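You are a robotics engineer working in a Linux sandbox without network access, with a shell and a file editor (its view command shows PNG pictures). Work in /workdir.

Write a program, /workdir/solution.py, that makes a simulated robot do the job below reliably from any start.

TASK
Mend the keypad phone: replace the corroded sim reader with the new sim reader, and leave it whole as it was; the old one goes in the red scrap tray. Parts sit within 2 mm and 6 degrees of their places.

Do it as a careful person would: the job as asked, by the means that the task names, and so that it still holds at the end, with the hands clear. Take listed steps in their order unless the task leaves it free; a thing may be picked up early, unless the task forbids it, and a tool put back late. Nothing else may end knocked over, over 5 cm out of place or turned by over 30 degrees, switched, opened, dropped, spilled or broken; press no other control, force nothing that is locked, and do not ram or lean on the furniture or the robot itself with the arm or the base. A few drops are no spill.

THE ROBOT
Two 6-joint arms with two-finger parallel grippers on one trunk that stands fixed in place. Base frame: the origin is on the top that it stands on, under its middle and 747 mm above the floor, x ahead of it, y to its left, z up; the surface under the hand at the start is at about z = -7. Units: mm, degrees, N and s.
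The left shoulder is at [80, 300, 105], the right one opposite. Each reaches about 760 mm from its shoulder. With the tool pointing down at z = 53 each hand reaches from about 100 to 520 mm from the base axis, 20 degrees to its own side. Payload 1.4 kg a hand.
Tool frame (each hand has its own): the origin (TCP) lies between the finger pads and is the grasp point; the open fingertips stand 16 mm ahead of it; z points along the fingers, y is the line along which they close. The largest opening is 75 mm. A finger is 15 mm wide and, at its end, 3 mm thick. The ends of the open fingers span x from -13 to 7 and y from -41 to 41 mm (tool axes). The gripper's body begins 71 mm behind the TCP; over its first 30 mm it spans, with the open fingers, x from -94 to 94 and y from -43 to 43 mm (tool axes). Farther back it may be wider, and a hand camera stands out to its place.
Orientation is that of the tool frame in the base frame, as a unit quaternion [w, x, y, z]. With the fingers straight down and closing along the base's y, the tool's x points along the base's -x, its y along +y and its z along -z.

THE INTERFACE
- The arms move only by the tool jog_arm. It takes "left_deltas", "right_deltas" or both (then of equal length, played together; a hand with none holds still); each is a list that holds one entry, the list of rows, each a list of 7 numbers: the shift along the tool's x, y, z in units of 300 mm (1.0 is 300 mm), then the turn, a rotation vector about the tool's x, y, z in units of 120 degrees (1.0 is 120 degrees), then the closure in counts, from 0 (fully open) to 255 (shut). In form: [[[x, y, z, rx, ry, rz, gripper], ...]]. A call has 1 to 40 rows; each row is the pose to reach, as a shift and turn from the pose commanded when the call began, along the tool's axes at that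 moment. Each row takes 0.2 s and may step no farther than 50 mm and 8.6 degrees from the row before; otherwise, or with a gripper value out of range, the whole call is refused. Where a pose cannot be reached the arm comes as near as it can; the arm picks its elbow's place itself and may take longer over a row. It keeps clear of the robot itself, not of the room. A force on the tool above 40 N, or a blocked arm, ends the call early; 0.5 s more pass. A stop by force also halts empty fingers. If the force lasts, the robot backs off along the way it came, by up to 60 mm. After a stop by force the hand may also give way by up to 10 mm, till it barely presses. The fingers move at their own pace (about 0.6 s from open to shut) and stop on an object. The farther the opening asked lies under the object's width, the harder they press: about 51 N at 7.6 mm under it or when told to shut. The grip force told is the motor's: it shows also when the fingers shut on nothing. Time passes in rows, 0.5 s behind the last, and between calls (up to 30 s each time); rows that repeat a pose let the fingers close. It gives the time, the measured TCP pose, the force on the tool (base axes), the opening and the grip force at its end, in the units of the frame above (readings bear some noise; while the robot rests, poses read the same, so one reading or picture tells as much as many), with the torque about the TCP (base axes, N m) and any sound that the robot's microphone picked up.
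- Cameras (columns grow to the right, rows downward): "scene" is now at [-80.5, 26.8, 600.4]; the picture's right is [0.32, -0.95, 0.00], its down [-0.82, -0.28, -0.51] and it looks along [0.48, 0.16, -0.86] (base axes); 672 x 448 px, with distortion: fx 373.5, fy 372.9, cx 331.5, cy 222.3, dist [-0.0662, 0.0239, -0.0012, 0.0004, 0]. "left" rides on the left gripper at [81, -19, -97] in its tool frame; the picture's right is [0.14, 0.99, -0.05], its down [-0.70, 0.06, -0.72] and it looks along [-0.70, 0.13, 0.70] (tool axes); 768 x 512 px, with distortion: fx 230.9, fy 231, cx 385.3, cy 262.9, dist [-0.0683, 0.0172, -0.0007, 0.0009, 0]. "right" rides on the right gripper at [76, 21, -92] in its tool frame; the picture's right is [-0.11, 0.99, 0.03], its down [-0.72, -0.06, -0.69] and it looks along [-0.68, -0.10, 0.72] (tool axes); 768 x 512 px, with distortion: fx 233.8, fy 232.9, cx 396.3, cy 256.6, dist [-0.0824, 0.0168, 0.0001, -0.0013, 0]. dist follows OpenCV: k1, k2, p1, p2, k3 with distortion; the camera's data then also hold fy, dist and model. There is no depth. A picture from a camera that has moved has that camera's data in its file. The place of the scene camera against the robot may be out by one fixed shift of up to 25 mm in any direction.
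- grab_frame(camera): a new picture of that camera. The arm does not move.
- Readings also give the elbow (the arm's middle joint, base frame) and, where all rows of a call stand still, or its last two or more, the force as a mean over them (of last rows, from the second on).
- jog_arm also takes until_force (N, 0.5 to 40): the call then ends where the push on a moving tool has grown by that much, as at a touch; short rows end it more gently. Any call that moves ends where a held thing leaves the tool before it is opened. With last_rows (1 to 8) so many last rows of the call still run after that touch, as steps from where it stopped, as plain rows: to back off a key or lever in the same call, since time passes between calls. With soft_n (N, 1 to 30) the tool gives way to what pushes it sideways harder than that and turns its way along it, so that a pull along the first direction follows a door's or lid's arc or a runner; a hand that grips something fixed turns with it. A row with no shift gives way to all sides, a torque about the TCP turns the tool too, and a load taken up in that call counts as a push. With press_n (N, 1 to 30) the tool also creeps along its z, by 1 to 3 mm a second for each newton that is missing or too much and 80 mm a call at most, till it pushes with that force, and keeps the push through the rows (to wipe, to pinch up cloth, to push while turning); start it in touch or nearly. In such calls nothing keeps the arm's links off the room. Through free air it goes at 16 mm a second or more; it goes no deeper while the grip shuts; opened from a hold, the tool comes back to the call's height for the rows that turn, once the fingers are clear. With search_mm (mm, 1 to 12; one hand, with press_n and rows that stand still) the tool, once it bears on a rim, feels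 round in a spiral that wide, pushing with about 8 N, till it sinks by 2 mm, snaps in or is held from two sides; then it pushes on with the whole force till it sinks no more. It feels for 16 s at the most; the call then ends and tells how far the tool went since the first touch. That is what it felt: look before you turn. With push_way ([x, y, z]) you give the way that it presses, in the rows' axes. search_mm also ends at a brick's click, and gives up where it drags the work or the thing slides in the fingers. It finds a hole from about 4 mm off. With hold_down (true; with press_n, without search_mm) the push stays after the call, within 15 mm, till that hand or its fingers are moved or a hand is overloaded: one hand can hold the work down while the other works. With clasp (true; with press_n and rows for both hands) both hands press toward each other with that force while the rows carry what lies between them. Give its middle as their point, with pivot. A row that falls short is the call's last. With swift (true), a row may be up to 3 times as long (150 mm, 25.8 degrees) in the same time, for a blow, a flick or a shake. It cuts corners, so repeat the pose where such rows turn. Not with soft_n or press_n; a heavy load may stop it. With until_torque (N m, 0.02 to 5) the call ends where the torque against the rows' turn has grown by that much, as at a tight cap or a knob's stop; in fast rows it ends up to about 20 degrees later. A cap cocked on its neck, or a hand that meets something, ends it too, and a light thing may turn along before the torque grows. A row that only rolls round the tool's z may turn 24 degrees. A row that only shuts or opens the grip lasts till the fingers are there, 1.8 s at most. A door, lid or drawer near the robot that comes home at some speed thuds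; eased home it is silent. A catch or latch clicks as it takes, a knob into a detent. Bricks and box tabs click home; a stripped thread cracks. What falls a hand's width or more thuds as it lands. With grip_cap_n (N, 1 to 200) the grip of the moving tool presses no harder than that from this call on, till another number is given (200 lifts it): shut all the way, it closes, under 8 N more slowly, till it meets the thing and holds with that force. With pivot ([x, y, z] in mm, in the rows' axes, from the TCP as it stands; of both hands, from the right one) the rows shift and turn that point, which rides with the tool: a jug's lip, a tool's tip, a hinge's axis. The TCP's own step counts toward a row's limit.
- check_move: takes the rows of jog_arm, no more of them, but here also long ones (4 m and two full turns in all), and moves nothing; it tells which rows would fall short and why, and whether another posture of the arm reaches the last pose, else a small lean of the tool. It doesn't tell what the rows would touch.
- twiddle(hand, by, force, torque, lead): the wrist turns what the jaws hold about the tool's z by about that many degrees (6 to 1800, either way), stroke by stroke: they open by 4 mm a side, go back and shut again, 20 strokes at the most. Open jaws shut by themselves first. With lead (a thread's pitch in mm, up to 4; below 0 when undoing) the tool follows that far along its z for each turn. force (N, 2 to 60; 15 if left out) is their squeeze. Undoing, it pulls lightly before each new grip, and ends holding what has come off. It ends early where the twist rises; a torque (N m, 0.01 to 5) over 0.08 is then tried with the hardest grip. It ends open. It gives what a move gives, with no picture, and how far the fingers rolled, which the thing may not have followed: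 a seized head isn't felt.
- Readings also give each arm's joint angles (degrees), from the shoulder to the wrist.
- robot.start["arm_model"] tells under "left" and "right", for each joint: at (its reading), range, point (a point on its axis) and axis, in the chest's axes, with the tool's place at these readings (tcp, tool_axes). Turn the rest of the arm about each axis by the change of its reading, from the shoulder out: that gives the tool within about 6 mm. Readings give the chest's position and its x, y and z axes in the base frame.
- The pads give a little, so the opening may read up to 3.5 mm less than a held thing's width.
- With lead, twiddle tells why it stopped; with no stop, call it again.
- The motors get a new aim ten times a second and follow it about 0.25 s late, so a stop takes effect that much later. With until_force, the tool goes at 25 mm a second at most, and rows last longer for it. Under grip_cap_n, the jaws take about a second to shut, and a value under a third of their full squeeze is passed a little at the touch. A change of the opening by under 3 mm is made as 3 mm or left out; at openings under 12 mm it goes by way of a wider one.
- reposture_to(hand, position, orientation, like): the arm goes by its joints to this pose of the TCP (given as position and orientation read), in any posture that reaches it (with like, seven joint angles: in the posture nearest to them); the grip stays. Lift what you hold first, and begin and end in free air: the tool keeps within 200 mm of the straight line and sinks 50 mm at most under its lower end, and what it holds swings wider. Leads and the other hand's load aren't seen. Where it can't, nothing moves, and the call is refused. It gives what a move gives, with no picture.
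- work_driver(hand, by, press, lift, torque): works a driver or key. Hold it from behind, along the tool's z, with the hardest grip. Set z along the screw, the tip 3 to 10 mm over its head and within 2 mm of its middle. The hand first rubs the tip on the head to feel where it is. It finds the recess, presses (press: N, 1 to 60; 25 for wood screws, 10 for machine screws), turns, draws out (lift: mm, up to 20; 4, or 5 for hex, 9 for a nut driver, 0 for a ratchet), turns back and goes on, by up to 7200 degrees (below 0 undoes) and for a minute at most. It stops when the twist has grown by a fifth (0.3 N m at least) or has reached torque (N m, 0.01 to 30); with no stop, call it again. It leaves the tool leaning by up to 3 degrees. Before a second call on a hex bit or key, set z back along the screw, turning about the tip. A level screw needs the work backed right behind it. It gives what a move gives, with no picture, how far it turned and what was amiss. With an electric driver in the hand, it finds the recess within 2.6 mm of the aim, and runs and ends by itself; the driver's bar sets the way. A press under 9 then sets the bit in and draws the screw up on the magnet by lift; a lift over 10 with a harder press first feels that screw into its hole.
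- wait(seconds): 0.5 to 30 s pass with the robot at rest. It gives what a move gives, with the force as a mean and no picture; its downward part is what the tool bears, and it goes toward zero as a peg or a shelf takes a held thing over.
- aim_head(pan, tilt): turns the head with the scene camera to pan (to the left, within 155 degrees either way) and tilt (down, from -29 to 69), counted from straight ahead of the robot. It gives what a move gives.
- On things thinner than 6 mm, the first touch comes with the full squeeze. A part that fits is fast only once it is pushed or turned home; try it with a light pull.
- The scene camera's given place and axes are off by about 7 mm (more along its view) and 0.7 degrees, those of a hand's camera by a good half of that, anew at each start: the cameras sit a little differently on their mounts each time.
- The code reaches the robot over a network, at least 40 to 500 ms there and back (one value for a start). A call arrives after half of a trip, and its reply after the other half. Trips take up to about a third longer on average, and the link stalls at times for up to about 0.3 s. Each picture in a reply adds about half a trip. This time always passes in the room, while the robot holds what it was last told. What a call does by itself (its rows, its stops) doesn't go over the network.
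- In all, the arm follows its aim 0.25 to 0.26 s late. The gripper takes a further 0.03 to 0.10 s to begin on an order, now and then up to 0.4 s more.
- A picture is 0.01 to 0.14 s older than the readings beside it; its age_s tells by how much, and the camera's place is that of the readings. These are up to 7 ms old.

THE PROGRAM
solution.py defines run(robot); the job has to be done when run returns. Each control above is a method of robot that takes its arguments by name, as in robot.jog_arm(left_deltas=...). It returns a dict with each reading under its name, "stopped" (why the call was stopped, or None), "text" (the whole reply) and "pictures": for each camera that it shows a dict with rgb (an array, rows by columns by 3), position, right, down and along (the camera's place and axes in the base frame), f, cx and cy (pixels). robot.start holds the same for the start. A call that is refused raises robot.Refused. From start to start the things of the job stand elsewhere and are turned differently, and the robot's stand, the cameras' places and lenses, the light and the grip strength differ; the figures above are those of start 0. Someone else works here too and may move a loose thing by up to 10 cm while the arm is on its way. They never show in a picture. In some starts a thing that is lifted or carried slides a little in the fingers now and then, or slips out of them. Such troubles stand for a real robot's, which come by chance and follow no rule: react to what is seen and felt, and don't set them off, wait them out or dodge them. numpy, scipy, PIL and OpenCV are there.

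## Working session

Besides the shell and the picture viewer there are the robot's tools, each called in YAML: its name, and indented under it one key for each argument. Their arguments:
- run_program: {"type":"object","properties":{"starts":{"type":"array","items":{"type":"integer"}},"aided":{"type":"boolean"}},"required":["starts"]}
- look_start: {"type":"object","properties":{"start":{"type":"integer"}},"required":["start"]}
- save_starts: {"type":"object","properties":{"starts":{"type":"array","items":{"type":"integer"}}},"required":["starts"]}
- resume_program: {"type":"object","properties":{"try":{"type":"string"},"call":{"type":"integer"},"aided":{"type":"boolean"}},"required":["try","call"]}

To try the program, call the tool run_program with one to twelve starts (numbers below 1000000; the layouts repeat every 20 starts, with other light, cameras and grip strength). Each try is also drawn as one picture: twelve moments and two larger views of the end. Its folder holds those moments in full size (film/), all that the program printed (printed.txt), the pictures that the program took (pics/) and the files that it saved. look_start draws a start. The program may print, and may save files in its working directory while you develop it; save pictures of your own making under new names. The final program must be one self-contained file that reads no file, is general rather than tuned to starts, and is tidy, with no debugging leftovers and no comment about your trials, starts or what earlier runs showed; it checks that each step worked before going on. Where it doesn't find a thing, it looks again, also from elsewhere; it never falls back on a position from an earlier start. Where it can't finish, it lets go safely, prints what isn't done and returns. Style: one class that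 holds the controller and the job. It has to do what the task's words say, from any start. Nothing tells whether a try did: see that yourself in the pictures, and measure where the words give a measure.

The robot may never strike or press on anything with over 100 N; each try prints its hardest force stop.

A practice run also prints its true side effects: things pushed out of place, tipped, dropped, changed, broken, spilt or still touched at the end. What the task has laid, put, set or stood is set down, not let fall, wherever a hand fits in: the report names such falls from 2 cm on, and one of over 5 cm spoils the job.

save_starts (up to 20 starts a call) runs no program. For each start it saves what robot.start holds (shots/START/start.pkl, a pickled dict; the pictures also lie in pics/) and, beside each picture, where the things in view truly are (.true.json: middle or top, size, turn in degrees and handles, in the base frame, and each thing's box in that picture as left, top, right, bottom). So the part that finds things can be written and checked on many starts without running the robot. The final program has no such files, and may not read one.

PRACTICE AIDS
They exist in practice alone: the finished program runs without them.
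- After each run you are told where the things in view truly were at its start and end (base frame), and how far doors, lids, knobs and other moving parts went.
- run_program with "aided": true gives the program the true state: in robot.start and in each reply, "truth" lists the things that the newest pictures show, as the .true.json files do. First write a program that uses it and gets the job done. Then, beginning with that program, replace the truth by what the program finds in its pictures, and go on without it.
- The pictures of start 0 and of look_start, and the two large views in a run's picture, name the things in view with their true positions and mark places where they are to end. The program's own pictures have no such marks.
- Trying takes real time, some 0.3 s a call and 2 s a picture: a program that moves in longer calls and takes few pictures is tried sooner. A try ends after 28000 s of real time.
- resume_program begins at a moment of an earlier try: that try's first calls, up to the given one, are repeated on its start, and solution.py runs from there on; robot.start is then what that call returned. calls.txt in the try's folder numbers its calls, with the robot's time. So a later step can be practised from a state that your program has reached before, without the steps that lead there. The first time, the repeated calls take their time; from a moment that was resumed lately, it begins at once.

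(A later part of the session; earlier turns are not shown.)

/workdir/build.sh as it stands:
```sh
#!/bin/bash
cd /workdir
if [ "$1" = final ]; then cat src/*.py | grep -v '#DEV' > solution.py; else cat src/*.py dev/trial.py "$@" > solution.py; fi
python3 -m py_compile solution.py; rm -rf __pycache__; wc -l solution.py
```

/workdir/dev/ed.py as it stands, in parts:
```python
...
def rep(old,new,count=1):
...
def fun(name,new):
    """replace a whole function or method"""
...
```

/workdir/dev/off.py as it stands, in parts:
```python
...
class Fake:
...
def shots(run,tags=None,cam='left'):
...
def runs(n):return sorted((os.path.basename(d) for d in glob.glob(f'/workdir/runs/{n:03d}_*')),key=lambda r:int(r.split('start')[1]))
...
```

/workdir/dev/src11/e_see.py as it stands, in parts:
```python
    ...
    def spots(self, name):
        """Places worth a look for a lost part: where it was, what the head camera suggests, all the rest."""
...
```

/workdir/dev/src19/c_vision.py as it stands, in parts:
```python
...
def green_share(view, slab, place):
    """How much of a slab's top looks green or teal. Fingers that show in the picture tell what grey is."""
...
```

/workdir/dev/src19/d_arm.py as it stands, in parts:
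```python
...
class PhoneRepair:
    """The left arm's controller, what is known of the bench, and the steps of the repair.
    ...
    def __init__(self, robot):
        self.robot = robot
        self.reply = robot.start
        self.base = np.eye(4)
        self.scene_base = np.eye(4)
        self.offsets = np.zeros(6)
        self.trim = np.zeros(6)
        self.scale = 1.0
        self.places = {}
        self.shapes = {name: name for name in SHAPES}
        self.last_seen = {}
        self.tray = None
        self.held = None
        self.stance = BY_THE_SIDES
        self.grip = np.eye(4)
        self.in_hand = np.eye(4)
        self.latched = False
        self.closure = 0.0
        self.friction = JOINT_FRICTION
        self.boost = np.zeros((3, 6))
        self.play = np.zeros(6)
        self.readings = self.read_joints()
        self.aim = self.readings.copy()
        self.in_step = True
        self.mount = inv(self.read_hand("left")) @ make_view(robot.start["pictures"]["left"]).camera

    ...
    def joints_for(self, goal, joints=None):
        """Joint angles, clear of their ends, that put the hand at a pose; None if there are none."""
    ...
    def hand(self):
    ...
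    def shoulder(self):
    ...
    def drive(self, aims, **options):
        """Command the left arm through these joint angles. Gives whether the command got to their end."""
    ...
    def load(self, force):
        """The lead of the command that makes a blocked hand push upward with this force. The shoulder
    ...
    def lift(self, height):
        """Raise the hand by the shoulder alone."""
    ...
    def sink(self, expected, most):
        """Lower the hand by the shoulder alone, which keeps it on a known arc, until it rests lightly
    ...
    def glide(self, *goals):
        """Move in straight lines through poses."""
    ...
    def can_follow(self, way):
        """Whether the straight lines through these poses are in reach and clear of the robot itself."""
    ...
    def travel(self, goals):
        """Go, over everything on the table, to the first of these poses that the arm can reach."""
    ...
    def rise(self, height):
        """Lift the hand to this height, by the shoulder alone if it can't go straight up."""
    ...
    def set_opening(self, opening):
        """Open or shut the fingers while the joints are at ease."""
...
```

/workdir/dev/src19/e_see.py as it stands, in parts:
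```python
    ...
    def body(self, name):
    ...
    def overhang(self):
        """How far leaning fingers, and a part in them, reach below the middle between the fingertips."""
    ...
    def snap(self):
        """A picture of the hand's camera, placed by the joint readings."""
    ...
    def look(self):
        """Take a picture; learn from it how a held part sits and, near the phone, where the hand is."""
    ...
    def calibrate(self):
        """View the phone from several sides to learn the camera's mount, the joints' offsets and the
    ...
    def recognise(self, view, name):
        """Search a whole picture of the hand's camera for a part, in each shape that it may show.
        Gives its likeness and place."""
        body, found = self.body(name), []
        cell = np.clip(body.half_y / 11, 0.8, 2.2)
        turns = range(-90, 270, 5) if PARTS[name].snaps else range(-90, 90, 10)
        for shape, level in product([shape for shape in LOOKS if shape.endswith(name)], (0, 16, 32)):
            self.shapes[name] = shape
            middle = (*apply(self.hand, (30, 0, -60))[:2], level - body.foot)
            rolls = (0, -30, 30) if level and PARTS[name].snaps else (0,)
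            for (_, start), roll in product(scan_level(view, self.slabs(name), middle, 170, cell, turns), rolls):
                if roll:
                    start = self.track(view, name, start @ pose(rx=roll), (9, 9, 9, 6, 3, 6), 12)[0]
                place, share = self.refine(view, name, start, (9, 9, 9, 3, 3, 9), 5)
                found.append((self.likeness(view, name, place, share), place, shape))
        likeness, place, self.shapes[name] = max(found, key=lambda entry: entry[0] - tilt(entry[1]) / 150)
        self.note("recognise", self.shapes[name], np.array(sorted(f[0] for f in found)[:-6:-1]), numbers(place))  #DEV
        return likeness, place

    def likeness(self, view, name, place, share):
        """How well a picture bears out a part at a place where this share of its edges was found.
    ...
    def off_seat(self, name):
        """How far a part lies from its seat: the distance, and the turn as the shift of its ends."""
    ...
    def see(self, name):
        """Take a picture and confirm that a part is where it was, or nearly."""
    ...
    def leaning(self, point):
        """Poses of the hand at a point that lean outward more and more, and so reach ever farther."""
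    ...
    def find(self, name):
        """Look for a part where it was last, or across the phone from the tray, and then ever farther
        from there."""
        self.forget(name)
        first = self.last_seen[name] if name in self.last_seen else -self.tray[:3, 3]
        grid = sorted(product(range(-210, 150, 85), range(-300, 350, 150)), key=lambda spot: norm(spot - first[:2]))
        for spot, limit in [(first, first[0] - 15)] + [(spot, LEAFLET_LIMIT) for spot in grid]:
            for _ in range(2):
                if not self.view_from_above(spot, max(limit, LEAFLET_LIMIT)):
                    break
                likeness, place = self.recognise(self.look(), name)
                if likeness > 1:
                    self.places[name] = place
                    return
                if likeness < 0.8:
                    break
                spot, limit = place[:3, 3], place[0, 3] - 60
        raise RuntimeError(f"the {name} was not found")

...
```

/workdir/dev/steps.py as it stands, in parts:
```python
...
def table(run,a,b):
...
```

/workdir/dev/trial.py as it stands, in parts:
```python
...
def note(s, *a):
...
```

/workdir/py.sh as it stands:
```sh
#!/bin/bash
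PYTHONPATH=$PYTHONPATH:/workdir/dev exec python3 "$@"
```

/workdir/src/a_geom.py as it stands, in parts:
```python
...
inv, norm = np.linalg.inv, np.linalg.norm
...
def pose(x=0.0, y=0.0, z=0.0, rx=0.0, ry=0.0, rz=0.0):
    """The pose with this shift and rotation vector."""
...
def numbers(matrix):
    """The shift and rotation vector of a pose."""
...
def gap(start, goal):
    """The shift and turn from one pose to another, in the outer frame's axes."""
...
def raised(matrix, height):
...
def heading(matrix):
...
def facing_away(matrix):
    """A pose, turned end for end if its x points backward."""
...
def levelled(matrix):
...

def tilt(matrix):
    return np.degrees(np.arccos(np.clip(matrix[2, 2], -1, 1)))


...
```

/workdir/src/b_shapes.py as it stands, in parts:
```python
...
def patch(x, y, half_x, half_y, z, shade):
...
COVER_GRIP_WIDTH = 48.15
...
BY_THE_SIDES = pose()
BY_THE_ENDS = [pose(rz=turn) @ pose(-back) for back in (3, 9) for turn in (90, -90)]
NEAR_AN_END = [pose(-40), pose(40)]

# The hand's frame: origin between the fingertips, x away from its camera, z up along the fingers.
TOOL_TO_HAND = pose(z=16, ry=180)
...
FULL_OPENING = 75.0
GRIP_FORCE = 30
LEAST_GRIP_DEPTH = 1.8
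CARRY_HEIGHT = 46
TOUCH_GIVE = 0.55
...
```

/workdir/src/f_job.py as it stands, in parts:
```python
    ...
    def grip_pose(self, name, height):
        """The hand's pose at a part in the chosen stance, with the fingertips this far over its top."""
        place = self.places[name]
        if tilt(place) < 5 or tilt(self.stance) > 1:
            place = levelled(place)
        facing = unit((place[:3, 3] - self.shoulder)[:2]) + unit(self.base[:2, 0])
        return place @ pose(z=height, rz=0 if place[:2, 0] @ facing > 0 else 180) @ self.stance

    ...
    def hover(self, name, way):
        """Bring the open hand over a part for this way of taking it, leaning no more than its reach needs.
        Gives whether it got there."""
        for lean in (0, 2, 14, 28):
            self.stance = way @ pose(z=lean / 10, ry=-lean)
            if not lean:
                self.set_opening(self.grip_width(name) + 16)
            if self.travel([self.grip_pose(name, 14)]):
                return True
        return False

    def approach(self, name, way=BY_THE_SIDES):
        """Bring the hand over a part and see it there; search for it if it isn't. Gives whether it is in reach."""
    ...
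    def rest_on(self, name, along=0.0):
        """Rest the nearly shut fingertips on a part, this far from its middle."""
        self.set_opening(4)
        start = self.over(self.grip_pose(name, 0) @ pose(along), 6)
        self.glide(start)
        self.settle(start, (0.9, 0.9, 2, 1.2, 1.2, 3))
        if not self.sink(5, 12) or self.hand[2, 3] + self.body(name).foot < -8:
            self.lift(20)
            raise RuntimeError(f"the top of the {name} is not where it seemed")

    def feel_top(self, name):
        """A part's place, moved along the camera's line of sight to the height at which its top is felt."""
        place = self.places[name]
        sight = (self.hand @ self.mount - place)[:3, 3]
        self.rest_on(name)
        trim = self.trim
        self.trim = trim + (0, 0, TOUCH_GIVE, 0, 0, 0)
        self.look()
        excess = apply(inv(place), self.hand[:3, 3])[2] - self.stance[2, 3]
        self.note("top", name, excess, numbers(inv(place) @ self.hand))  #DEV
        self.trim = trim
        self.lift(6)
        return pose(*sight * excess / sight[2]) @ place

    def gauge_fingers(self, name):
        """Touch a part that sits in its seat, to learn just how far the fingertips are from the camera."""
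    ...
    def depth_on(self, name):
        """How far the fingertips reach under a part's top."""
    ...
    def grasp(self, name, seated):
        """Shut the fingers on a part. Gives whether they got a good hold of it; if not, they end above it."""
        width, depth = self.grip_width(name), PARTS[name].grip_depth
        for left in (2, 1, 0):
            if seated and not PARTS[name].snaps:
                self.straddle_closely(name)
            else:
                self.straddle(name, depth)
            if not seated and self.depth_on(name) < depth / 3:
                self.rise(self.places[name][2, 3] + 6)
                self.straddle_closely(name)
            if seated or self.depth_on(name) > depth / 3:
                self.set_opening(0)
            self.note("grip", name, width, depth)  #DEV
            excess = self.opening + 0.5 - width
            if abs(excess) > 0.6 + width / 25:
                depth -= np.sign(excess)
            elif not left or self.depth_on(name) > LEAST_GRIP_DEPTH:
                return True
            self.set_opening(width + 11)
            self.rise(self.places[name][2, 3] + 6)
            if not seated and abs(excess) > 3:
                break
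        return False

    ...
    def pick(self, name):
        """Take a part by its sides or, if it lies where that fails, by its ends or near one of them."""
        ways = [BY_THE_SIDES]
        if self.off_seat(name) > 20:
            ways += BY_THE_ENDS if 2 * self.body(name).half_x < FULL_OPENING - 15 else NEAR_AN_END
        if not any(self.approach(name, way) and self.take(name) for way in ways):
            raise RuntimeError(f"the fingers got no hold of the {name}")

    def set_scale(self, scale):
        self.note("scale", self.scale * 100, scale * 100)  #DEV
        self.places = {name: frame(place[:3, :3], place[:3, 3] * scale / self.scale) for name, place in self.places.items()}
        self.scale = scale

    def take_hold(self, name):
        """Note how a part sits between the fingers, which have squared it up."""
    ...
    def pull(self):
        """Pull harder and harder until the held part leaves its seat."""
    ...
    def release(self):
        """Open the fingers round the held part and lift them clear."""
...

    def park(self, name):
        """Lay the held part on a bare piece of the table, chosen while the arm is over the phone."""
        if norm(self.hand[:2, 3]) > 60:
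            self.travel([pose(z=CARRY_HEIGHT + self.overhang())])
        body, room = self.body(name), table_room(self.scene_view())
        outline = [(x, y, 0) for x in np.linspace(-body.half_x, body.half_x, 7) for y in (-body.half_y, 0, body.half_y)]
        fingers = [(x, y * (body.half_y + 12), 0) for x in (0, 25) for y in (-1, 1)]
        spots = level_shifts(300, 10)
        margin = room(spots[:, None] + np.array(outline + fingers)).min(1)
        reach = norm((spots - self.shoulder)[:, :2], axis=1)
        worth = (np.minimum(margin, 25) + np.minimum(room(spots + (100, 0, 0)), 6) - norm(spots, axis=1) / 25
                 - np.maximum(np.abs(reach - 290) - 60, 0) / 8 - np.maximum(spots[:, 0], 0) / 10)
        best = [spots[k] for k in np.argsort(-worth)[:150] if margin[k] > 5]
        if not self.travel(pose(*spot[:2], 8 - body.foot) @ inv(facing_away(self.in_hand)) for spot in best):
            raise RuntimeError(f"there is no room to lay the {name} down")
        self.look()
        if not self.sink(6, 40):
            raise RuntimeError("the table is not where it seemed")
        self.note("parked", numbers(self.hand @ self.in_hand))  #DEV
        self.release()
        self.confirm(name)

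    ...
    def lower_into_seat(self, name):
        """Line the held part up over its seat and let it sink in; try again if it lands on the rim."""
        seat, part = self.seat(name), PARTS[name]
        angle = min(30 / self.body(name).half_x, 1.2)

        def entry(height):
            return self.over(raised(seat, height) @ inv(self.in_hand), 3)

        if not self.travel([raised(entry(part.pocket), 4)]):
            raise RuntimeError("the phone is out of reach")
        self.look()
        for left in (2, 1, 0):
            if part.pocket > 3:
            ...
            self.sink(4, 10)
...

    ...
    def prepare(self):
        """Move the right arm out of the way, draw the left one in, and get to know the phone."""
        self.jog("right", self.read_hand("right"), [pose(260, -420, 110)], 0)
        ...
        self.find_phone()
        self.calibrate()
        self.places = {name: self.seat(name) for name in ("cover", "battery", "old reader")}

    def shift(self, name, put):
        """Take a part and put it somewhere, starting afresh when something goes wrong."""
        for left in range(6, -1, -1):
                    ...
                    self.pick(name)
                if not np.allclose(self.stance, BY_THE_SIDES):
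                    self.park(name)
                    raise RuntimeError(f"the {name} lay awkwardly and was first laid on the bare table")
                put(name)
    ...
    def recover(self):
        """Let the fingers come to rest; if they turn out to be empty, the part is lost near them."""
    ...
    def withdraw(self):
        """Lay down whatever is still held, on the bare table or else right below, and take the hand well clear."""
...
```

View /workdir/v/a.png

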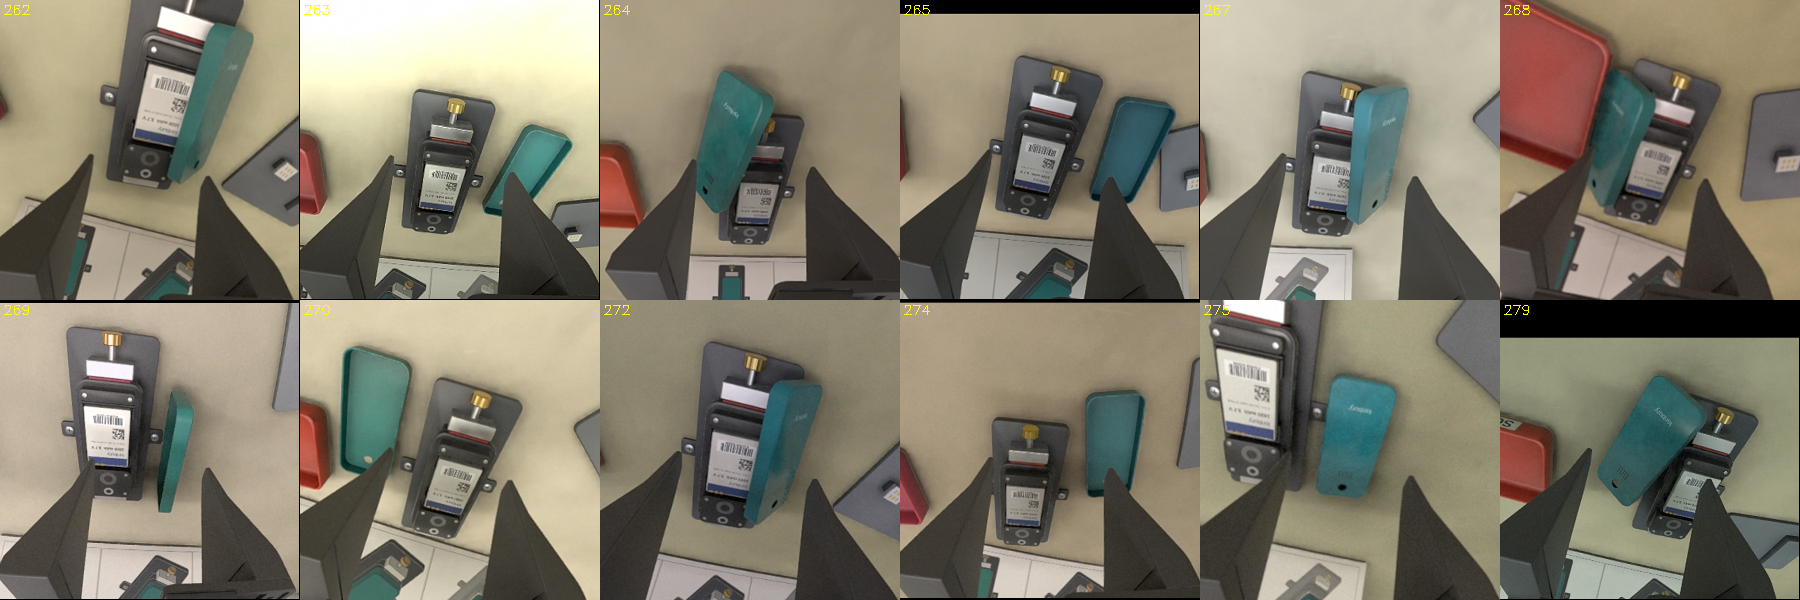

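```bash
cd /workdir && cat src/c_vision.py
```

```text
# ---------------------------------------------------------------- pictures

Edges = namedtuple("Edges", "points normals tangents shades")
SHADES = ["light", "brow", "dark", "teal", "red", "blue", "gold", "pale"]
LUMA = np.array([0.3, 0.59, 0.11], np.float32)


def make_view(picture):
    """A picture with its lens, its camera's pose and one layer for each shade."""
    rgb = np.asarray(picture["rgb"], np.float32)
    red, green, blue = np.log(rgb + 20).transpose(2, 0, 1)
    light = np.log(rgb @ LUMA + 20)
    layers = [light, light, -light, (green + blue) / 2 - red, red - green, blue - red, red - blue, 2 * blue - red]
    axes = Rotation.from_matrix(np.array([picture[k] for k in ("right", "down", "along")]).T)
    return SimpleNamespace(
        rgb=rgb, linear=(rgb / 255) ** 2.2, size=np.array(rgb.shape[1::-1]),
        layers=np.array([cv2.GaussianBlur(layer, (0, 0), 0.7) for layer in layers]),
        focal=np.array([picture["f"], picture.get("fy", picture["f"])]),
        centre=np.array([picture["cx"], picture["cy"]]),
        dist=np.array(picture.get("dist", np.zeros(5)), float),
        camera=frame(axes.as_matrix(), picture["position"]), blocked=np.zeros(rgb.shape[:2], np.uint8))


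def project(view, points):
    """Pixels of points that are given in the camera's frame."""
    depth = np.maximum(points[..., 2], 1.0)
    x, y = points[..., 0] / depth, points[..., 1] / depth
    k1, k2, p1, p2, k3 = view.dist
    r = np.minimum(x * x + y * y, 5.0)
    gain = 1 + r * (k1 + r * (k2 + r * k3))
    return view.centre + view.focal * np.stack([x * gain + 2 * p1 * x * y + p2 * (r + 2 * x * x),
                                                y * gain + p1 * (r + 2 * y * y) + 2 * p2 * x * y], -1)


def cells(view, pixels):
    """Row and column of the nearest pixels."""
    index = np.clip(np.rint(pixels), 0, view.size - 1).astype(int)
    return index[..., 1], index[..., 0]


def in_sight(view, pixels):
    return ((pixels > 3) & (pixels < view.size - 4)).all(-1) & (view.blocked[cells(view, pixels)] == 0)


def sample(image, pixels):
    flat = pixels.reshape(len(pixels), -1, 2).astype(np.float32)
    values = cv2.remap(image, flat, None, cv2.INTER_CUBIC, borderMode=cv2.BORDER_REPLICATE)
    return values.reshape(pixels.shape[:-1] + image.shape[2:])


def subset(edges, chosen):
    return Edges(*(field[chosen] for field in edges))


def edge_pixels(view, edges, place):
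    """Where the edges of a thing at this place fall in the picture, and their normals there."""
    to_camera = inv(view.camera) @ place
    pixels = project(view, apply(to_camera, edges.points))
    along = unit(project(view, apply(to_camera, edges.points + 0.2 * edges.tangents)) - pixels)
    outward = project(view, apply(to_camera, edges.points + 0.2 * edges.normals)) - pixels
    normals = along[:, ::-1] * (1, -1)
    return pixels, normals * np.sign((normals * outward).sum(1, keepdims=True))


def measure_edges(view, edges, place, reach):
    """Search across each expected edge: the pixels found, their normals and their weights."""
    pixels, normals = edge_pixels(view, edges, place)
    steps = span(reach + 3, 0.25)
    strips = (pixels[:, None, None] + normals[:, None, None] * steps[:, None, None]
              + (normals[:, ::-1] * (1, -1))[:, None, None] * np.array([[-0.7], [0], [0.7]]))
    shade = np.zeros(strips.shape[:2])
    for index in np.unique(edges.shades):
        chosen = edges.shades == index
        shade[chosen] = sample(view.layers[index], strips[chosen]).mean(2)
    fall = -4 * gaussian_filter1d(shade, 1.5, axis=1, order=1) * (np.abs(steps) <= reach)
    rough = steps[(fall * (1 - 0.4 * np.abs(steps) / reach)).argmax(1)]
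    change = gaussian_filter1d(sample(view.linear, strips).mean(2), 2, axis=1, order=1)
    slope = np.select([edges.shades[:, None] < 2, edges.shades[:, None] == 2],
                      [-change @ LUMA, change @ LUMA], norm(change, axis=2))
    peak = np.where(np.abs(steps - rough[:, None]) <= 1.5, slope, -1).argmax(1)
    before, top, after = (slope[np.arange(len(peak)), np.clip(peak + k, 0, len(steps) - 1)] for k in (-1, 0, 1))
    offset = steps[peak] + 0.25 * np.clip(0.5 * (before - after) / (before - 2 * top + after - 1e-12), -1, 1)
    valid = (top >= before) & (top >= after) & in_sight(view, pixels)
    return pixels + normals * offset[:, None], normals, valid * np.clip((fall.max(1) - 0.012) / 0.03, 0, 1)


def fit_edges(view, edges, place, freedom, reaches=(4, 2.5, 1.5), prior=None):
    """Refine a thing's place from its edges. Freedom is the spread of the prior place in the thing's
    own axes; the edges of each shade may also bleed a little. Gives the place and the share of the
    edges that were found on it."""
    if len(edges.points) < 8:
        return place, 0.0
    prior = place if prior is None else prior
    firmness = 1 / np.r_[freedom, np.full(len(SHADES), 0.2)] ** 2
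    members, bleed = np.eye(len(SHADES))[edges.shades], np.zeros(len(SHADES))
    to_camera = inv(view.camera)
    nudges = [pose(*step) for step in np.eye(6) * 0.01]
    for reach in reaches:
        found, normals, weights = measure_edges(view, edges, place, reach)

        def misses(trial):
            pixels = project(view, apply(to_camera @ trial, edges.points))
            return ((pixels - found) * normals).sum(1) + members @ bleed

        for width in (0.8, 0.5, 0.3, 0.25):
            miss = misses(place)
            slopes = np.vstack([[(misses(place @ nudge) - miss) / 0.01 for nudge in nudges], members.T])
            trust = 22 / reach ** 2 * weights / (1 + (miss / (width * reach)) ** 2) ** 2
            pull = firmness * np.r_[numbers(inv(prior) @ place), bleed]
            step = np.linalg.solve((slopes * trust) @ slopes.T + np.diag(firmness), -(slopes * trust) @ miss - pull)
            place, bleed = place @ pose(*step[:6]), bleed + step[6:]
    return place, float(np.mean((weights > 0.2) & (np.abs(misses(place)) < 0.8)))


def search_edges(view, edges, place, shifts, turns=(0,), width=1.5):
    """The best of the shifted and turned places for a thing's edges, and its score."""
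    best = (place, -1.0)
    if len(edges.points) < 8:
        return best
    for turn in turns:
        turned = place @ pose(rz=turn)
        normals = edge_pixels(view, edges, turned)[1] * width
        offsets = shifts @ (inv(view.camera) @ place)[:3, :3].T
        pixels = project(view, apply(inv(view.camera) @ turned, edges.points) + offsets[:, None])
        contrast = (view.layers[(edges.shades, *cells(view, pixels - normals))]
                    - view.layers[(edges.shades, *cells(view, pixels + normals))])
        scores = (np.tanh(contrast / 0.2) * in_sight(view, pixels)).mean(1)
        if scores.max() > best[1]:
            best = (place @ pose(*shifts[scores.argmax()], rz=turn), float(scores.max()))
    return best


def level_shifts(reach, step):
    return np.array([(x, y, 0) for x, y in product(span(reach, step), repeat=2)])


def level_map(view, middle, reach, cell, height):
    """The pixels that show a square of a level plane; rows run along x, columns along y."""
    x, y = np.meshgrid(middle[0] + span(reach, cell), middle[1] + span(reach, cell), indexing="ij")
    return project(view, apply(inv(view.camera), np.dstack([x, y, np.full(x.shape, height)])))


def scan_level(view, slabs, middle, reach, cell, turns, count=3):
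    """The level places round a point where the picture looks most like these slabs, with scores."""
    fields, outlines = {}, {}
    for slab in slabs:
        if slab.shade not in (None, "brow"):
            key = (SHADES.index(slab.shade), middle[2] + (slab.foot + slab.top) / 2)
            outlines.setdefault(key, []).append(np.hstack(slab_outline(slab, np.zeros(3))))
    for shade, height in outlines:
        pixels = level_map(view, middle, reach, cell, height)
        fall = -np.array(np.gradient(cv2.GaussianBlur(sample(view.layers[shade], pixels), (0, 0), 0.6)))
        strength = norm(fall, axis=0)
        fields[shade, height] = fall * in_sight(view, pixels) / (cv2.dilate(strength, None) + 0.02)
    best, best_turn = -1.0, 0.0
    for turn in turns:
        score, total = 0.0, 0
        for key, rims in outlines.items():
            points, normals = (apply(pose(rz=turn), half) for half in np.hsplit(np.vstack(rims), 2))
            index = np.rint(points[:, :2] / cell).astype(int)
            half = np.abs(index).max()
            for axis in (0, 1):
                kernel = np.zeros((2 * half + 1,) * 2, np.float32)
                np.add.at(kernel, tuple((index + half).T), normals[:, axis])
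                score = score + cv2.filter2D(fields[key][axis], -1, kernel, borderType=cv2.BORDER_CONSTANT)
            total += len(points)
        best, best_turn = np.maximum(best, score / total), np.where(score / total > best, turn, best_turn)
    found, steps = [], span(reach, cell)
    for _ in range(count):
        row, column = np.unravel_index(best.argmax(), best.shape)
        found.append((float(best[row, column]), pose(middle[0] + steps[row], middle[1] + steps[column],
                                                     middle[2], rz=best_turn[row, column])))
        best[max(row - 12, 0):row + 13, max(column - 12, 0):column + 13] = -1
    return found


def green_share(view, slab, place):
    """How much of a slab's top looks green or teal. Fingers that show in the picture tell what grey is."""
    face = level_shifts(0.8, 0.1) * (slab.half_x, slab.half_y, 0) + (slab.x, slab.y, slab.top)
    redness = view.layers[SHADES.index("red")]
    grey = np.median(redness[view.blocked > 0]) if view.blocked.any() else 0
    return np.mean(redness[cells(view, project(view, apply(inv(view.camera) @ place, face)))] < grey - 0.17)


def table_colours(view, reach, cell, height):
    """The log colours of a square of the table round the origin, and which cells are in sight."""
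    pixels = level_map(view, (0, 0), reach, cell, height)
    colours = np.log(np.maximum(sample(cv2.GaussianBlur(view.rgb, (0, 0), 0.8), pixels), 0) + 20)
    return cv2.GaussianBlur(colours, (0, 0), 0.7), in_sight(view, pixels)


def table_room(view, reach=600, cell=3):
    """A function that tells how far points lie inside the bare part of the table."""
    colours, seen = table_colours(view, reach, cell, 0)
    smooth = seen & (norm(np.gradient(colours, axis=(0, 1)), axis=0).max(-1) < 0.035)
    _, labels, stats, _ = cv2.connectedComponentsWithStats(smooth.astype(np.uint8), connectivity=4)
    areas = np.r_[0, stats[1:, cv2.CC_STAT_AREA]] * cell ** 2
    tints = colours - colours.mean(-1, keepdims=True)
    near = norm(np.array(np.meshgrid(span(reach, cell), span(reach, cell))), axis=0) < 330
    alike = norm(tints - np.median(tints[smooth & near], axis=0), axis=-1) < 0.07
    room = cell * cv2.distanceTransform(((areas > 20000)[labels] & alike).astype(np.uint8), cv2.DIST_L2, 3)

    def room_at(points):
        index = np.clip(np.rint((points[..., :2] + reach) / cell), 0, len(room) - 1).astype(int)
        return room[index[..., 0], index[..., 1]]

    return room_at


def find_tray(view, reach=450, cell=2):
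    """The place of the red patch that is most like the tray, or None."""
    colours, seen = table_colours(view, reach, cell, 14)
    redness = colours[..., 0] - colours[..., 1]
    mask = (seen & (redness > max(np.median(redness[seen]), 0.1) + 0.25)).astype(np.uint8)
    found = []
    for outline in cv2.findContours(mask, cv2.RETR_EXTERNAL, cv2.CHAIN_APPROX_SIMPLE)[0]:
        (y, x), sides, _ = cv2.minAreaRect(outline)
        short, long = np.sort(sides) * cell
        if 65 < short < 140 and 95 < long < 175:
            found.append((cv2.contourArea(outline) / np.prod(sides), x * cell - reach, y * cell - reach))
    return pose(*max(found)[1:]) if found and max(found)[0] > 0.65 else None


def finger_edges(view, hand, opening):
    """The silhouette of the two fingertips."""
    rows = []
    for side in (-1, 1):
        corners = finger_corners(opening, side, FINGER[:2])
        pixels = project(view, apply(inv(view.camera) @ hand, corners))
        hull = corners[cv2.convexHull(pixels.astype(np.float32), returnPoints=False).ravel()]
        for a, b in zip(hull, np.roll(hull, -1, axis=0)):
            if min(a[2], b[2]) == 0:
                for t in np.linspace(0.15, 0.85, 10) if norm(a - b) > 5 else np.linspace(0.35, 0.65, 5):
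                    point = a + t * (b - a)
                    rows.append((point, unit(point - corners.mean(0)), unit(b - a), SHADES.index("dark")))
    return Edges(*map(np.array, zip(*rows)))


def finger_mask(view, hand, opening, margin):
    mask = np.zeros_like(view.blocked)
    for side, index in product((-1, 1), range(len(FINGER) - 1)):
        corners = apply(inv(view.camera) @ hand, finger_corners(opening, side, FINGER[index:index + 2]))
        cv2.fillConvexPoly(mask, cv2.convexHull(np.rint(project(view, corners)).astype(np.int32)), 1)
    return cv2.dilate(mask, cv2.getStructuringElement(cv2.MORPH_ELLIPSE, (2 * margin + 1,) * 2))
```

```bash
cd /workdir && cp -r src dev/src21
cat > dev/margin.py <<'E'
from off import *
rows=[]
for n in (13,19,21,20,17):
  for run in runs(n):
    try: log=pickle.load(open(f'/workdir/runs/{run}/log.pkl','rb'))
    except Exception: continue
    k=min(120,len(log)-1)
    j=PhoneRepair(Fake(log[0][1]));vars(j).update(pickle.loads(log[k][1]['state']));j.trim=np.zeros(6)
    q=j.joints_for(pose(0,0,52))
    m=max([r for r in range(0,45) if j.joints_for(pose(0,0,52,ry=r)) is not None],default=-1)
    rows.append((int(run.split('start')[1])%20,m,inv(j.base)[:2,3].round(),round(-heading(j.base)),j.shoulder[:2].round()))
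for L in range(20):
    r=[x for x in rows if x[0]==L]
    if r:print(L,[x[1] for x in r],*r[0][2:])
E
./py.sh dev/margin.py; cat dev/ed.py; cat dev/drop.py
```

```text
0 [23, 23, 22, 22] [306. 100.] 7 [-219.  229.]
1 [19, 19] [292.  76.] -12 [-273.  172.]
2 [8, 8] [336.  18.] 1 [-272.  286.]
3 [18, 18, 18] [248.   9.] -6 [-218.  269.]
4 [8, 8, 8] [290.  10.] -30 [-345.  133.]
5 [11, 11, 11, 11] [321. -14.] 11 [-195.  359.]
6 [40, 40, 40, 40] [216. 215.] 2 [-153.   90.]
7 [12, 12, 12] [321.  30.] 0 [-263.  268.]
8 [18, 18, 17, 17] [291. -21.] 9 [-178.  353.]
9 [6, 7] [318. -40.] 14 [-166.  393.]
10 [17, 16, 16] [306. -27.] 13 [-168.  373.]
12 [24] [298.  -6.] 14 [-157.  354.]
13 [44, 44] [182. 185.] 13 [-93. 140.]
14 [0, 1] [352. -15.] -8 [-333.  271.]
15 [20, 19, 20, 20] [298. -30.] 15 [-144.  380.]
16 [27, 27] [293. 186.] -1 [-235.  110.]
17 [26, 26] [224.  96.] -7 [-189.  182.]
18 [19] [265.  27.] -11 [-255.  226.]
19 [31, 31, 30] [254.  51.] 4 [-176.  262.]
import glob
def rep(old,new,count=1):
    hits=[f for f in glob.glob('/workdir/src/*.py') if old in open(f).read()]
    assert len(hits)==1,(hits,old)
    s=open(hits[0]).read();assert s.count(old)==count,(s.count(old),old)
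    open(hits[0],'w').write(s.replace(old,new))
def fun(name,new):
    """replace a whole function or method"""
    import re
    for f in glob.glob('/workdir/src/*.py'):
        s=open(f).read();m=re.search(r'^( *)def '+name+r'\(',s,re.M)
        if m:
            ind=len(m.group(1));e=re.compile(r'\n+(?= {0,%d}[^ \n])'%ind).search(s,m.end());e=e.start() if e else len(s.rstrip('\n'))
            new=new.strip('\n')
            open(f,'w').write(s[:m.start()]+new+s[e:] if new else s[:m.start()]+s[e:].lstrip('\n'));return
    raise KeyError(name)


_travel = PhoneRepair.travel
DROPS = 2


def travel(s, goals):
    if not hasattr(s, 'plan'):
        rng = np.random.default_rng(int(np.asarray(s.robot.start['pictures']['left']['rgb']).sum()) + SEED)
        s.plan = {int(k): float(rng.choice([0, rng.uniform(0.05, 0.95), rng.uniform(0.05, 0.95), 1])) for k in rng.choice(6, DROPS, replace=False)}
        s.stage = 0
    goals = list(goals) if s.held and s.stage in s.plan else goals
    if s.held and s.stage in s.plan and s.in_step:
        f = s.plan.pop(s.stage)
        for goal in goals:
            way = s.route(goal, 0)
            if way:
                top = raised(goal, max(s.hand[2, 3] - goal[2, 3], 0))
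                if f == 1: s.glide(*way)
                elif f > 0: s.glide(moved(s.hand, gap(s.hand, top) * f))
                s.note('DROP', s.held, f, numbers(s.hand))
                s.set_opening(s.opening + 8); s.set_opening(0); s.in_step = False
                raise RuntimeError('test drop')
    return _travel(s, goals)


_shift = PhoneRepair.shift


def shift(s, *a):
    _shift(s, *a); s.stage += 1


PhoneRepair.travel = travel; PhoneRepair.shift = shift
SEED = 0
```

```bash
cd /workdir && cat > dev/p22.py <<'E'
from ed import *
rep('''        self.stance = BY_THE_SIDES
''','''        self.lean = 0
        self.stance = BY_THE_SIDES
''')
rep('''def tilt(matrix):''','''def leaned(matrix, lean):
    """A pose of the hand, leaning back by this angle on the corners of its fingertips."""
    return matrix @ pose(z=lean / 10, ry=-lean)


def tilt(matrix):''')
rep("if tilt(place) < 5 or tilt(self.stance) > 1:","if tilt(place) < 5 or tilt(self.stance) > self.lean + 1:")
rep('''        for lean in (0, 2, 14, 28):
            self.stance = way @ pose(z=lean / 10, ry=-lean)
            if not lean:
''','''        for lean in (self.lean, self.lean + 2, 16, 28):
            self.stance = leaned(way, lean)
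            if lean == self.lean:
''')
rep("if not np.allclose(self.stance, BY_THE_SIDES):","if not np.allclose(self.stance, leaned(BY_THE_SIDES, self.lean)):")
rep('''        self.calibrate()
''','''        self.calibrate()
        while self.lean < 12 and self.joints_for(pose(z=CARRY_HEIGHT + 6, ry=3 - self.lean)) is None:
            self.lean += 1
        self.note("lean", self.lean)  #DEV
''')
rep('''"""Move the right arm out of the way, draw the left one in, and get to know the phone."""''',
'''"""Move the right arm out of the way, draw the left one in, get to know the phone, and settle
        how far the hand must lean to work on it with some reach to spare."""''')
rep('''            raise RuntimeError("the phone is out of reach")''','''            self.park(name)
            raise RuntimeError("the phone is out of reach with this grip")''')
rep('''            if seated or self.depth_on(name) > depth / 3:
                self.set_opening(0)
            self.note("grip", name, width, depth)  #DEV
            excess = self.opening + 0.5 - width
''','''            excess = np.inf
            if seated or self.depth_on(name) > depth / 3:
                self.set_opening(0)
                excess = self.opening + 0.5 - width
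            self.note("grip", name, width, depth)  #DEV
''')
rep('''        if not self.sink(5, 12) or self.hand[2, 3] + self.body(name).foot < -8:
            self.lift(20)
''','''        if not self.sink(5, 22):
            self.lift(30)
''')
rep('''        self.lift(6)
        return pose(*sight''','''        self.lift(max(6, 4 - excess))
        return pose(*sight''')
fun('take','''
    def lift_off(self, name):
        """Grip the part under the hand and lift it, from its seat or from where it lies. Gives whether
        the fingers got a hold."""
        seated = self.off_seat(name) < 2.5
        if not self.grasp(name, seated):
            return False
        if name == "cover" and self.tray is None:
            self.set_scale(self.opening / COVER_GRIP_WIDTH)
        self.take_hold(name)
        if seated:
            self.pull()
        self.rise(CARRY_HEIGHT + self.overhang())
        self.look()
        return True

    def take(self, name):
        """Feel how the part under the hand lies, and lift it. Gives whether the fingers got a hold."""
        if self.off_seat(name) > 1.5:
            felt = self.feel_top(name)
            underside = felt[2, 3] + self.body(name).foot
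            if underside < -7:
                if self.hover(name, BY_THE_SIDES) and self.see(name):
                    self.turn_over(name)
                raise RuntimeError(f"the top of the {name} was not where it seemed")
            if gap(self.places[name], felt)[2] > 6:
                return False
            self.places[name] = levelled(felt) if underside < 1.5 else felt
        elif name == "old reader":
            self.gauge_fingers(name)
        return self.lift_off(name)
''')
rep('''        ways = [BY_THE_SIDES]
''','''        if name == "cover" and abs(self.places[name][2, 1]) > 0.5 and abs(self.places[name][1, 3]) < 55:
            self.push_off(name)
        ways = [BY_THE_SIDES]
''')
rep('''    def set_scale(self, scale):''','''    def push_off(self, name):
        """Push a part that leans on the phone's side toward the robot, till it tips off the vice's end."""
        x, y = self.places[name][0, 3] + self.body(name).half_x, np.copysign(39, self.places[name][1, 3])
        start = pose(x + 24, y, 11, ry=-16 - self.lean)
        self.set_opening(4)
        if not self.travel([raised(start, 50)]):
            raise RuntimeError(f"the far end of the {name} is out of reach")
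        self.look()
        for end in (pose(stop, y, 11) for stop in (-88, -72, -56)):
            if self.can_follow([start, end]):
                self.glide(start, end, end @ pose(6, 0, 45))
                self.places[name] = end @ pose(-60)
                break
        self.note("pushed", numbers(start))  #DEV
        self.find(name)

    def turn_over(self, name):
        """Turn a part that lies hollow side up end over end. On the bare table, the hand takes its far
        end, stands it on the other one and draws it down, so that it swivels in a light grip."""
        end = self.body(name).half_x
        length = end + FOR_TURNING[0, 3]
        upright = pose(end, 0, length + 12, ry=-65)
        arc = [pose(end - length * np.sin(angle), 0, length * np.cos(angle) - 6, ry=-lean)
               for angle, lean in ((0.05, 65), (0.35, 62), (0.65, 40), (0.95, 20), (1.2, 8), (1.44, 0))]
        if not self.lift_off(name):
            return
        self.park(name, [raised(FOR_TURNING, 60), upright, *arc])
        if not (self.approach(name, FOR_TURNING) and self.grasp(name, False)):
            return
        spot = pose(*self.places[name][:2, 3])
        self.take_hold(name)
        self.glide(raised(self.hand, 48), spot @ upright)
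        self.sink(8, 25)
        self.note("stood", self.look() and "")  #DEV
        self.drive([self.aim] * 3, grip_cap_n=SWIVEL_FORCE)
        self.glide(*(spot @ point for point in arc))
        self.in_hand = pose(FOR_TURNING[0, 3], 0, 7)
        self.note("turned", self.snap() and "")  #DEV
        self.release()
        self.find(name)

    def set_scale(self, scale):''')
rep('''    def park(self, name):
        """Lay the held part on a bare piece of the table, chosen while the arm is over the phone."""''',
'''    def park(self, name, later=()):
        """Lay the held part on a bare piece of the table, chosen while the arm is over the phone.
        The hand must also be able to go through the later poses, counted from that spot."""''')
rep('''        best = [spots[k] for k in np.argsort(-worth)[:150] if margin[k] > 5]
        if not self.travel(pose(*spot[:2], 8 - body.foot) @ inv(facing_away(self.in_hand)) for spot in best):
''','''        best = [pose(*spots[k]) for k in np.argsort(-worth)[:600] if margin[k] > 5]
        if not self.travel(raised(spot, 8 - body.foot) @ inv(facing_away(self.in_hand)) for spot in best
                           if not later or self.can_follow([spot @ point for point in later])):
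''')
rep('''NEAR_AN_END = [pose(-40), pose(40)]
''','''NEAR_AN_END = [pose(-40), pose(40)]
FOR_TURNING = pose(38, ry=25)
''')
rep('''GRIP_FORCE = 30
''','''GRIP_FORCE = 30
SWIVEL_FORCE = 6
''')
E
./py.sh dev/p22.py
cat > dev/tB.py <<'E'
from off import *
cases=[('018_start262',100),('018_start264',309),('018_start267',343),('018_start268',89),('018_start269',91),('018_start272',539),('018_start275',329),('018_start279',516),('021_start428',269),('021_start428',512),('021_start428',532),('018_start263',98),('018_start265',96),('018_start270',227),('018_start274',87)]
for run,i in cases:
    j=shots(run,[i])[0];j.places.pop('cover',None);v=j.look();t=time.time()
    l,p=j.recognise(v,'cover')
    print(run[9:],i,round(l,2),numbers(p).round(),numbers(j.hand)[:2].round(),round(time.time()-t,1))
    for side in (-1,1):
        s=''.join('#' if green_share(v,patch(x,36*side,3,3,27,None),np.eye(4))>.7 else '.' for x in range(-130,90,5))
        if '#' in s: print('     ',side,s)
E
./py.sh dev/tB.py
```

```text
262 100 1.08 [-14.  39.  28. -50.  -4.   1.] [20. -1.] 3.1
      1 .............######################.........
264 309 0.64 [-32. -34.   9.  -1.  -2. -15.] [-70. -10.] 3.1
      -1 ...#########################................
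267 343 1.11 [-36.  35.  26. -49.  -6.   7.] [-49.   7.] 3.4
      1 ..........##############....................
268 89 0.54 [-36. -40.  42.   6.  -5.  -7.] [-33.  -6.] 3.5
      -1 ...........#########################........
269 91 0.47 [  14.   48.   31.    1.  -55. -171.] [-8. 33.] 3.3
272 539 0.43 [-20.  42.  22.  -4.  -6.   3.] [-32.  10.] 3.2
      1 ...........################.................
275 329 1.17 [24. 77.  9. -3. -2.  1.] [10. 74.] 3.1
279 516 1.05 [-37. -53.  23.  -7. -49. 156.] [-49. -47.] 3.2
      -1 .........################...................
428 269 0.64 [-35. -37.  45.   3.  -3.  -4.] [-15.   1.] 3.3
      -1 ...........########################.........
428 512 0.5 [-30. -38.  30.  -6.  -6. 170.] [-53.   1.] 3.3
      -1 ........##########################..........
428 532 0.71 [-25. -38.  18.  -1.   4.  -9.] [19.  1.] 3.0
      -1 #################################...........
263 98 1.17 [-15.  84.  12.   0.  -0.  -6.] [-54.   0.] 3.1
265 96 1.01 [-23.  79.  12.   0.   0.   8.] [-32.   6.] 3.1
270 227 1.16 [-35. -82.   7.  -7.  -1.  -2.] [-48. -10.] 3.1
274 87 0.86 [-65.  78.  12.  -0.   0.  13.] [-78.  18.] 3.0
```

```bash
cd /workdir && cat > dev/p22b.py <<'E'
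from ed import *
rep('''        return likeness, place

''','''        if name == "cover" and likeness < 1 and abs(view.camera[1, 3]) < 70:
            return next(((1.0, leaning) for leaning in leaning_covers(view)), (likeness, place))
        return likeness, place

''')
rep("                if likeness > 1:","                if likeness >= 1:")
rep('''def table_colours(''','''def leaning_covers(view):
    """Rough places of a cover that leans on the phone, told by teal along one of the phone's sides."""
    for side in (-1, 1):
        teal = [x for x in range(-130, 90, 5) if green_share(view, patch(x, 36 * side, 3, 3, 27, None), pose()) > 0.7]
        if len(teal) > 11:
            yield pose(max(teal[0] + 55, teal[-1] - 55), 36 * side, 27, rx=-50 * side)


def table_colours(''')
E
./py.sh dev/p22b.py
cat > dev/drop3.py <<'E'


def drop(s, name):
    x, y = s.rng.uniform(-55, 10), s.rng.uniform(12, 30) * s.rng.choice([-1, 1])
    s.travel([pose(x, y, 52, ry=-s.lean), pose(x, y, 52, ry=-s.lean - 5)])
    s.note('DROP', s.held, numbers(s.hand))
    s.set_opening(s.opening + 8); s.set_opening(0); s.in_step = False
    s.recover()


def job(s):
    s.rng = np.random.default_rng(int(np.asarray(s.robot.start['pictures']['left']['rgb']).sum()))
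    try:
        s.prepare()
        for k in range(DROPS):
            s.shift('cover', lambda name: drop(s, name))
            s.tray = pose(0, -190)
            s.troubles = 0
            s.shift('cover', s.fit)
            print('RECOVERED')
        print('ALL OK')
    except (RuntimeError, KeyboardInterrupt) as e:
        print('Stopped', e)
    s.withdraw()


_note = PhoneRepair.note


def note(s, *a):
    _note(s, *a)
    s.troubles = getattr(s, 'troubles', 0) + {'TROUBLE': 3, 'recognise': 1}.get(a[0], 0)
    if s.troubles > 22:
        s.troubles = 0
        raise KeyboardInterrupt('test gave up')


PhoneRepair.run = job; PhoneRepair.note = note
DROPS = 2
E
./build.sh dev/drop3.py
```

```text
1560 solution.py
```

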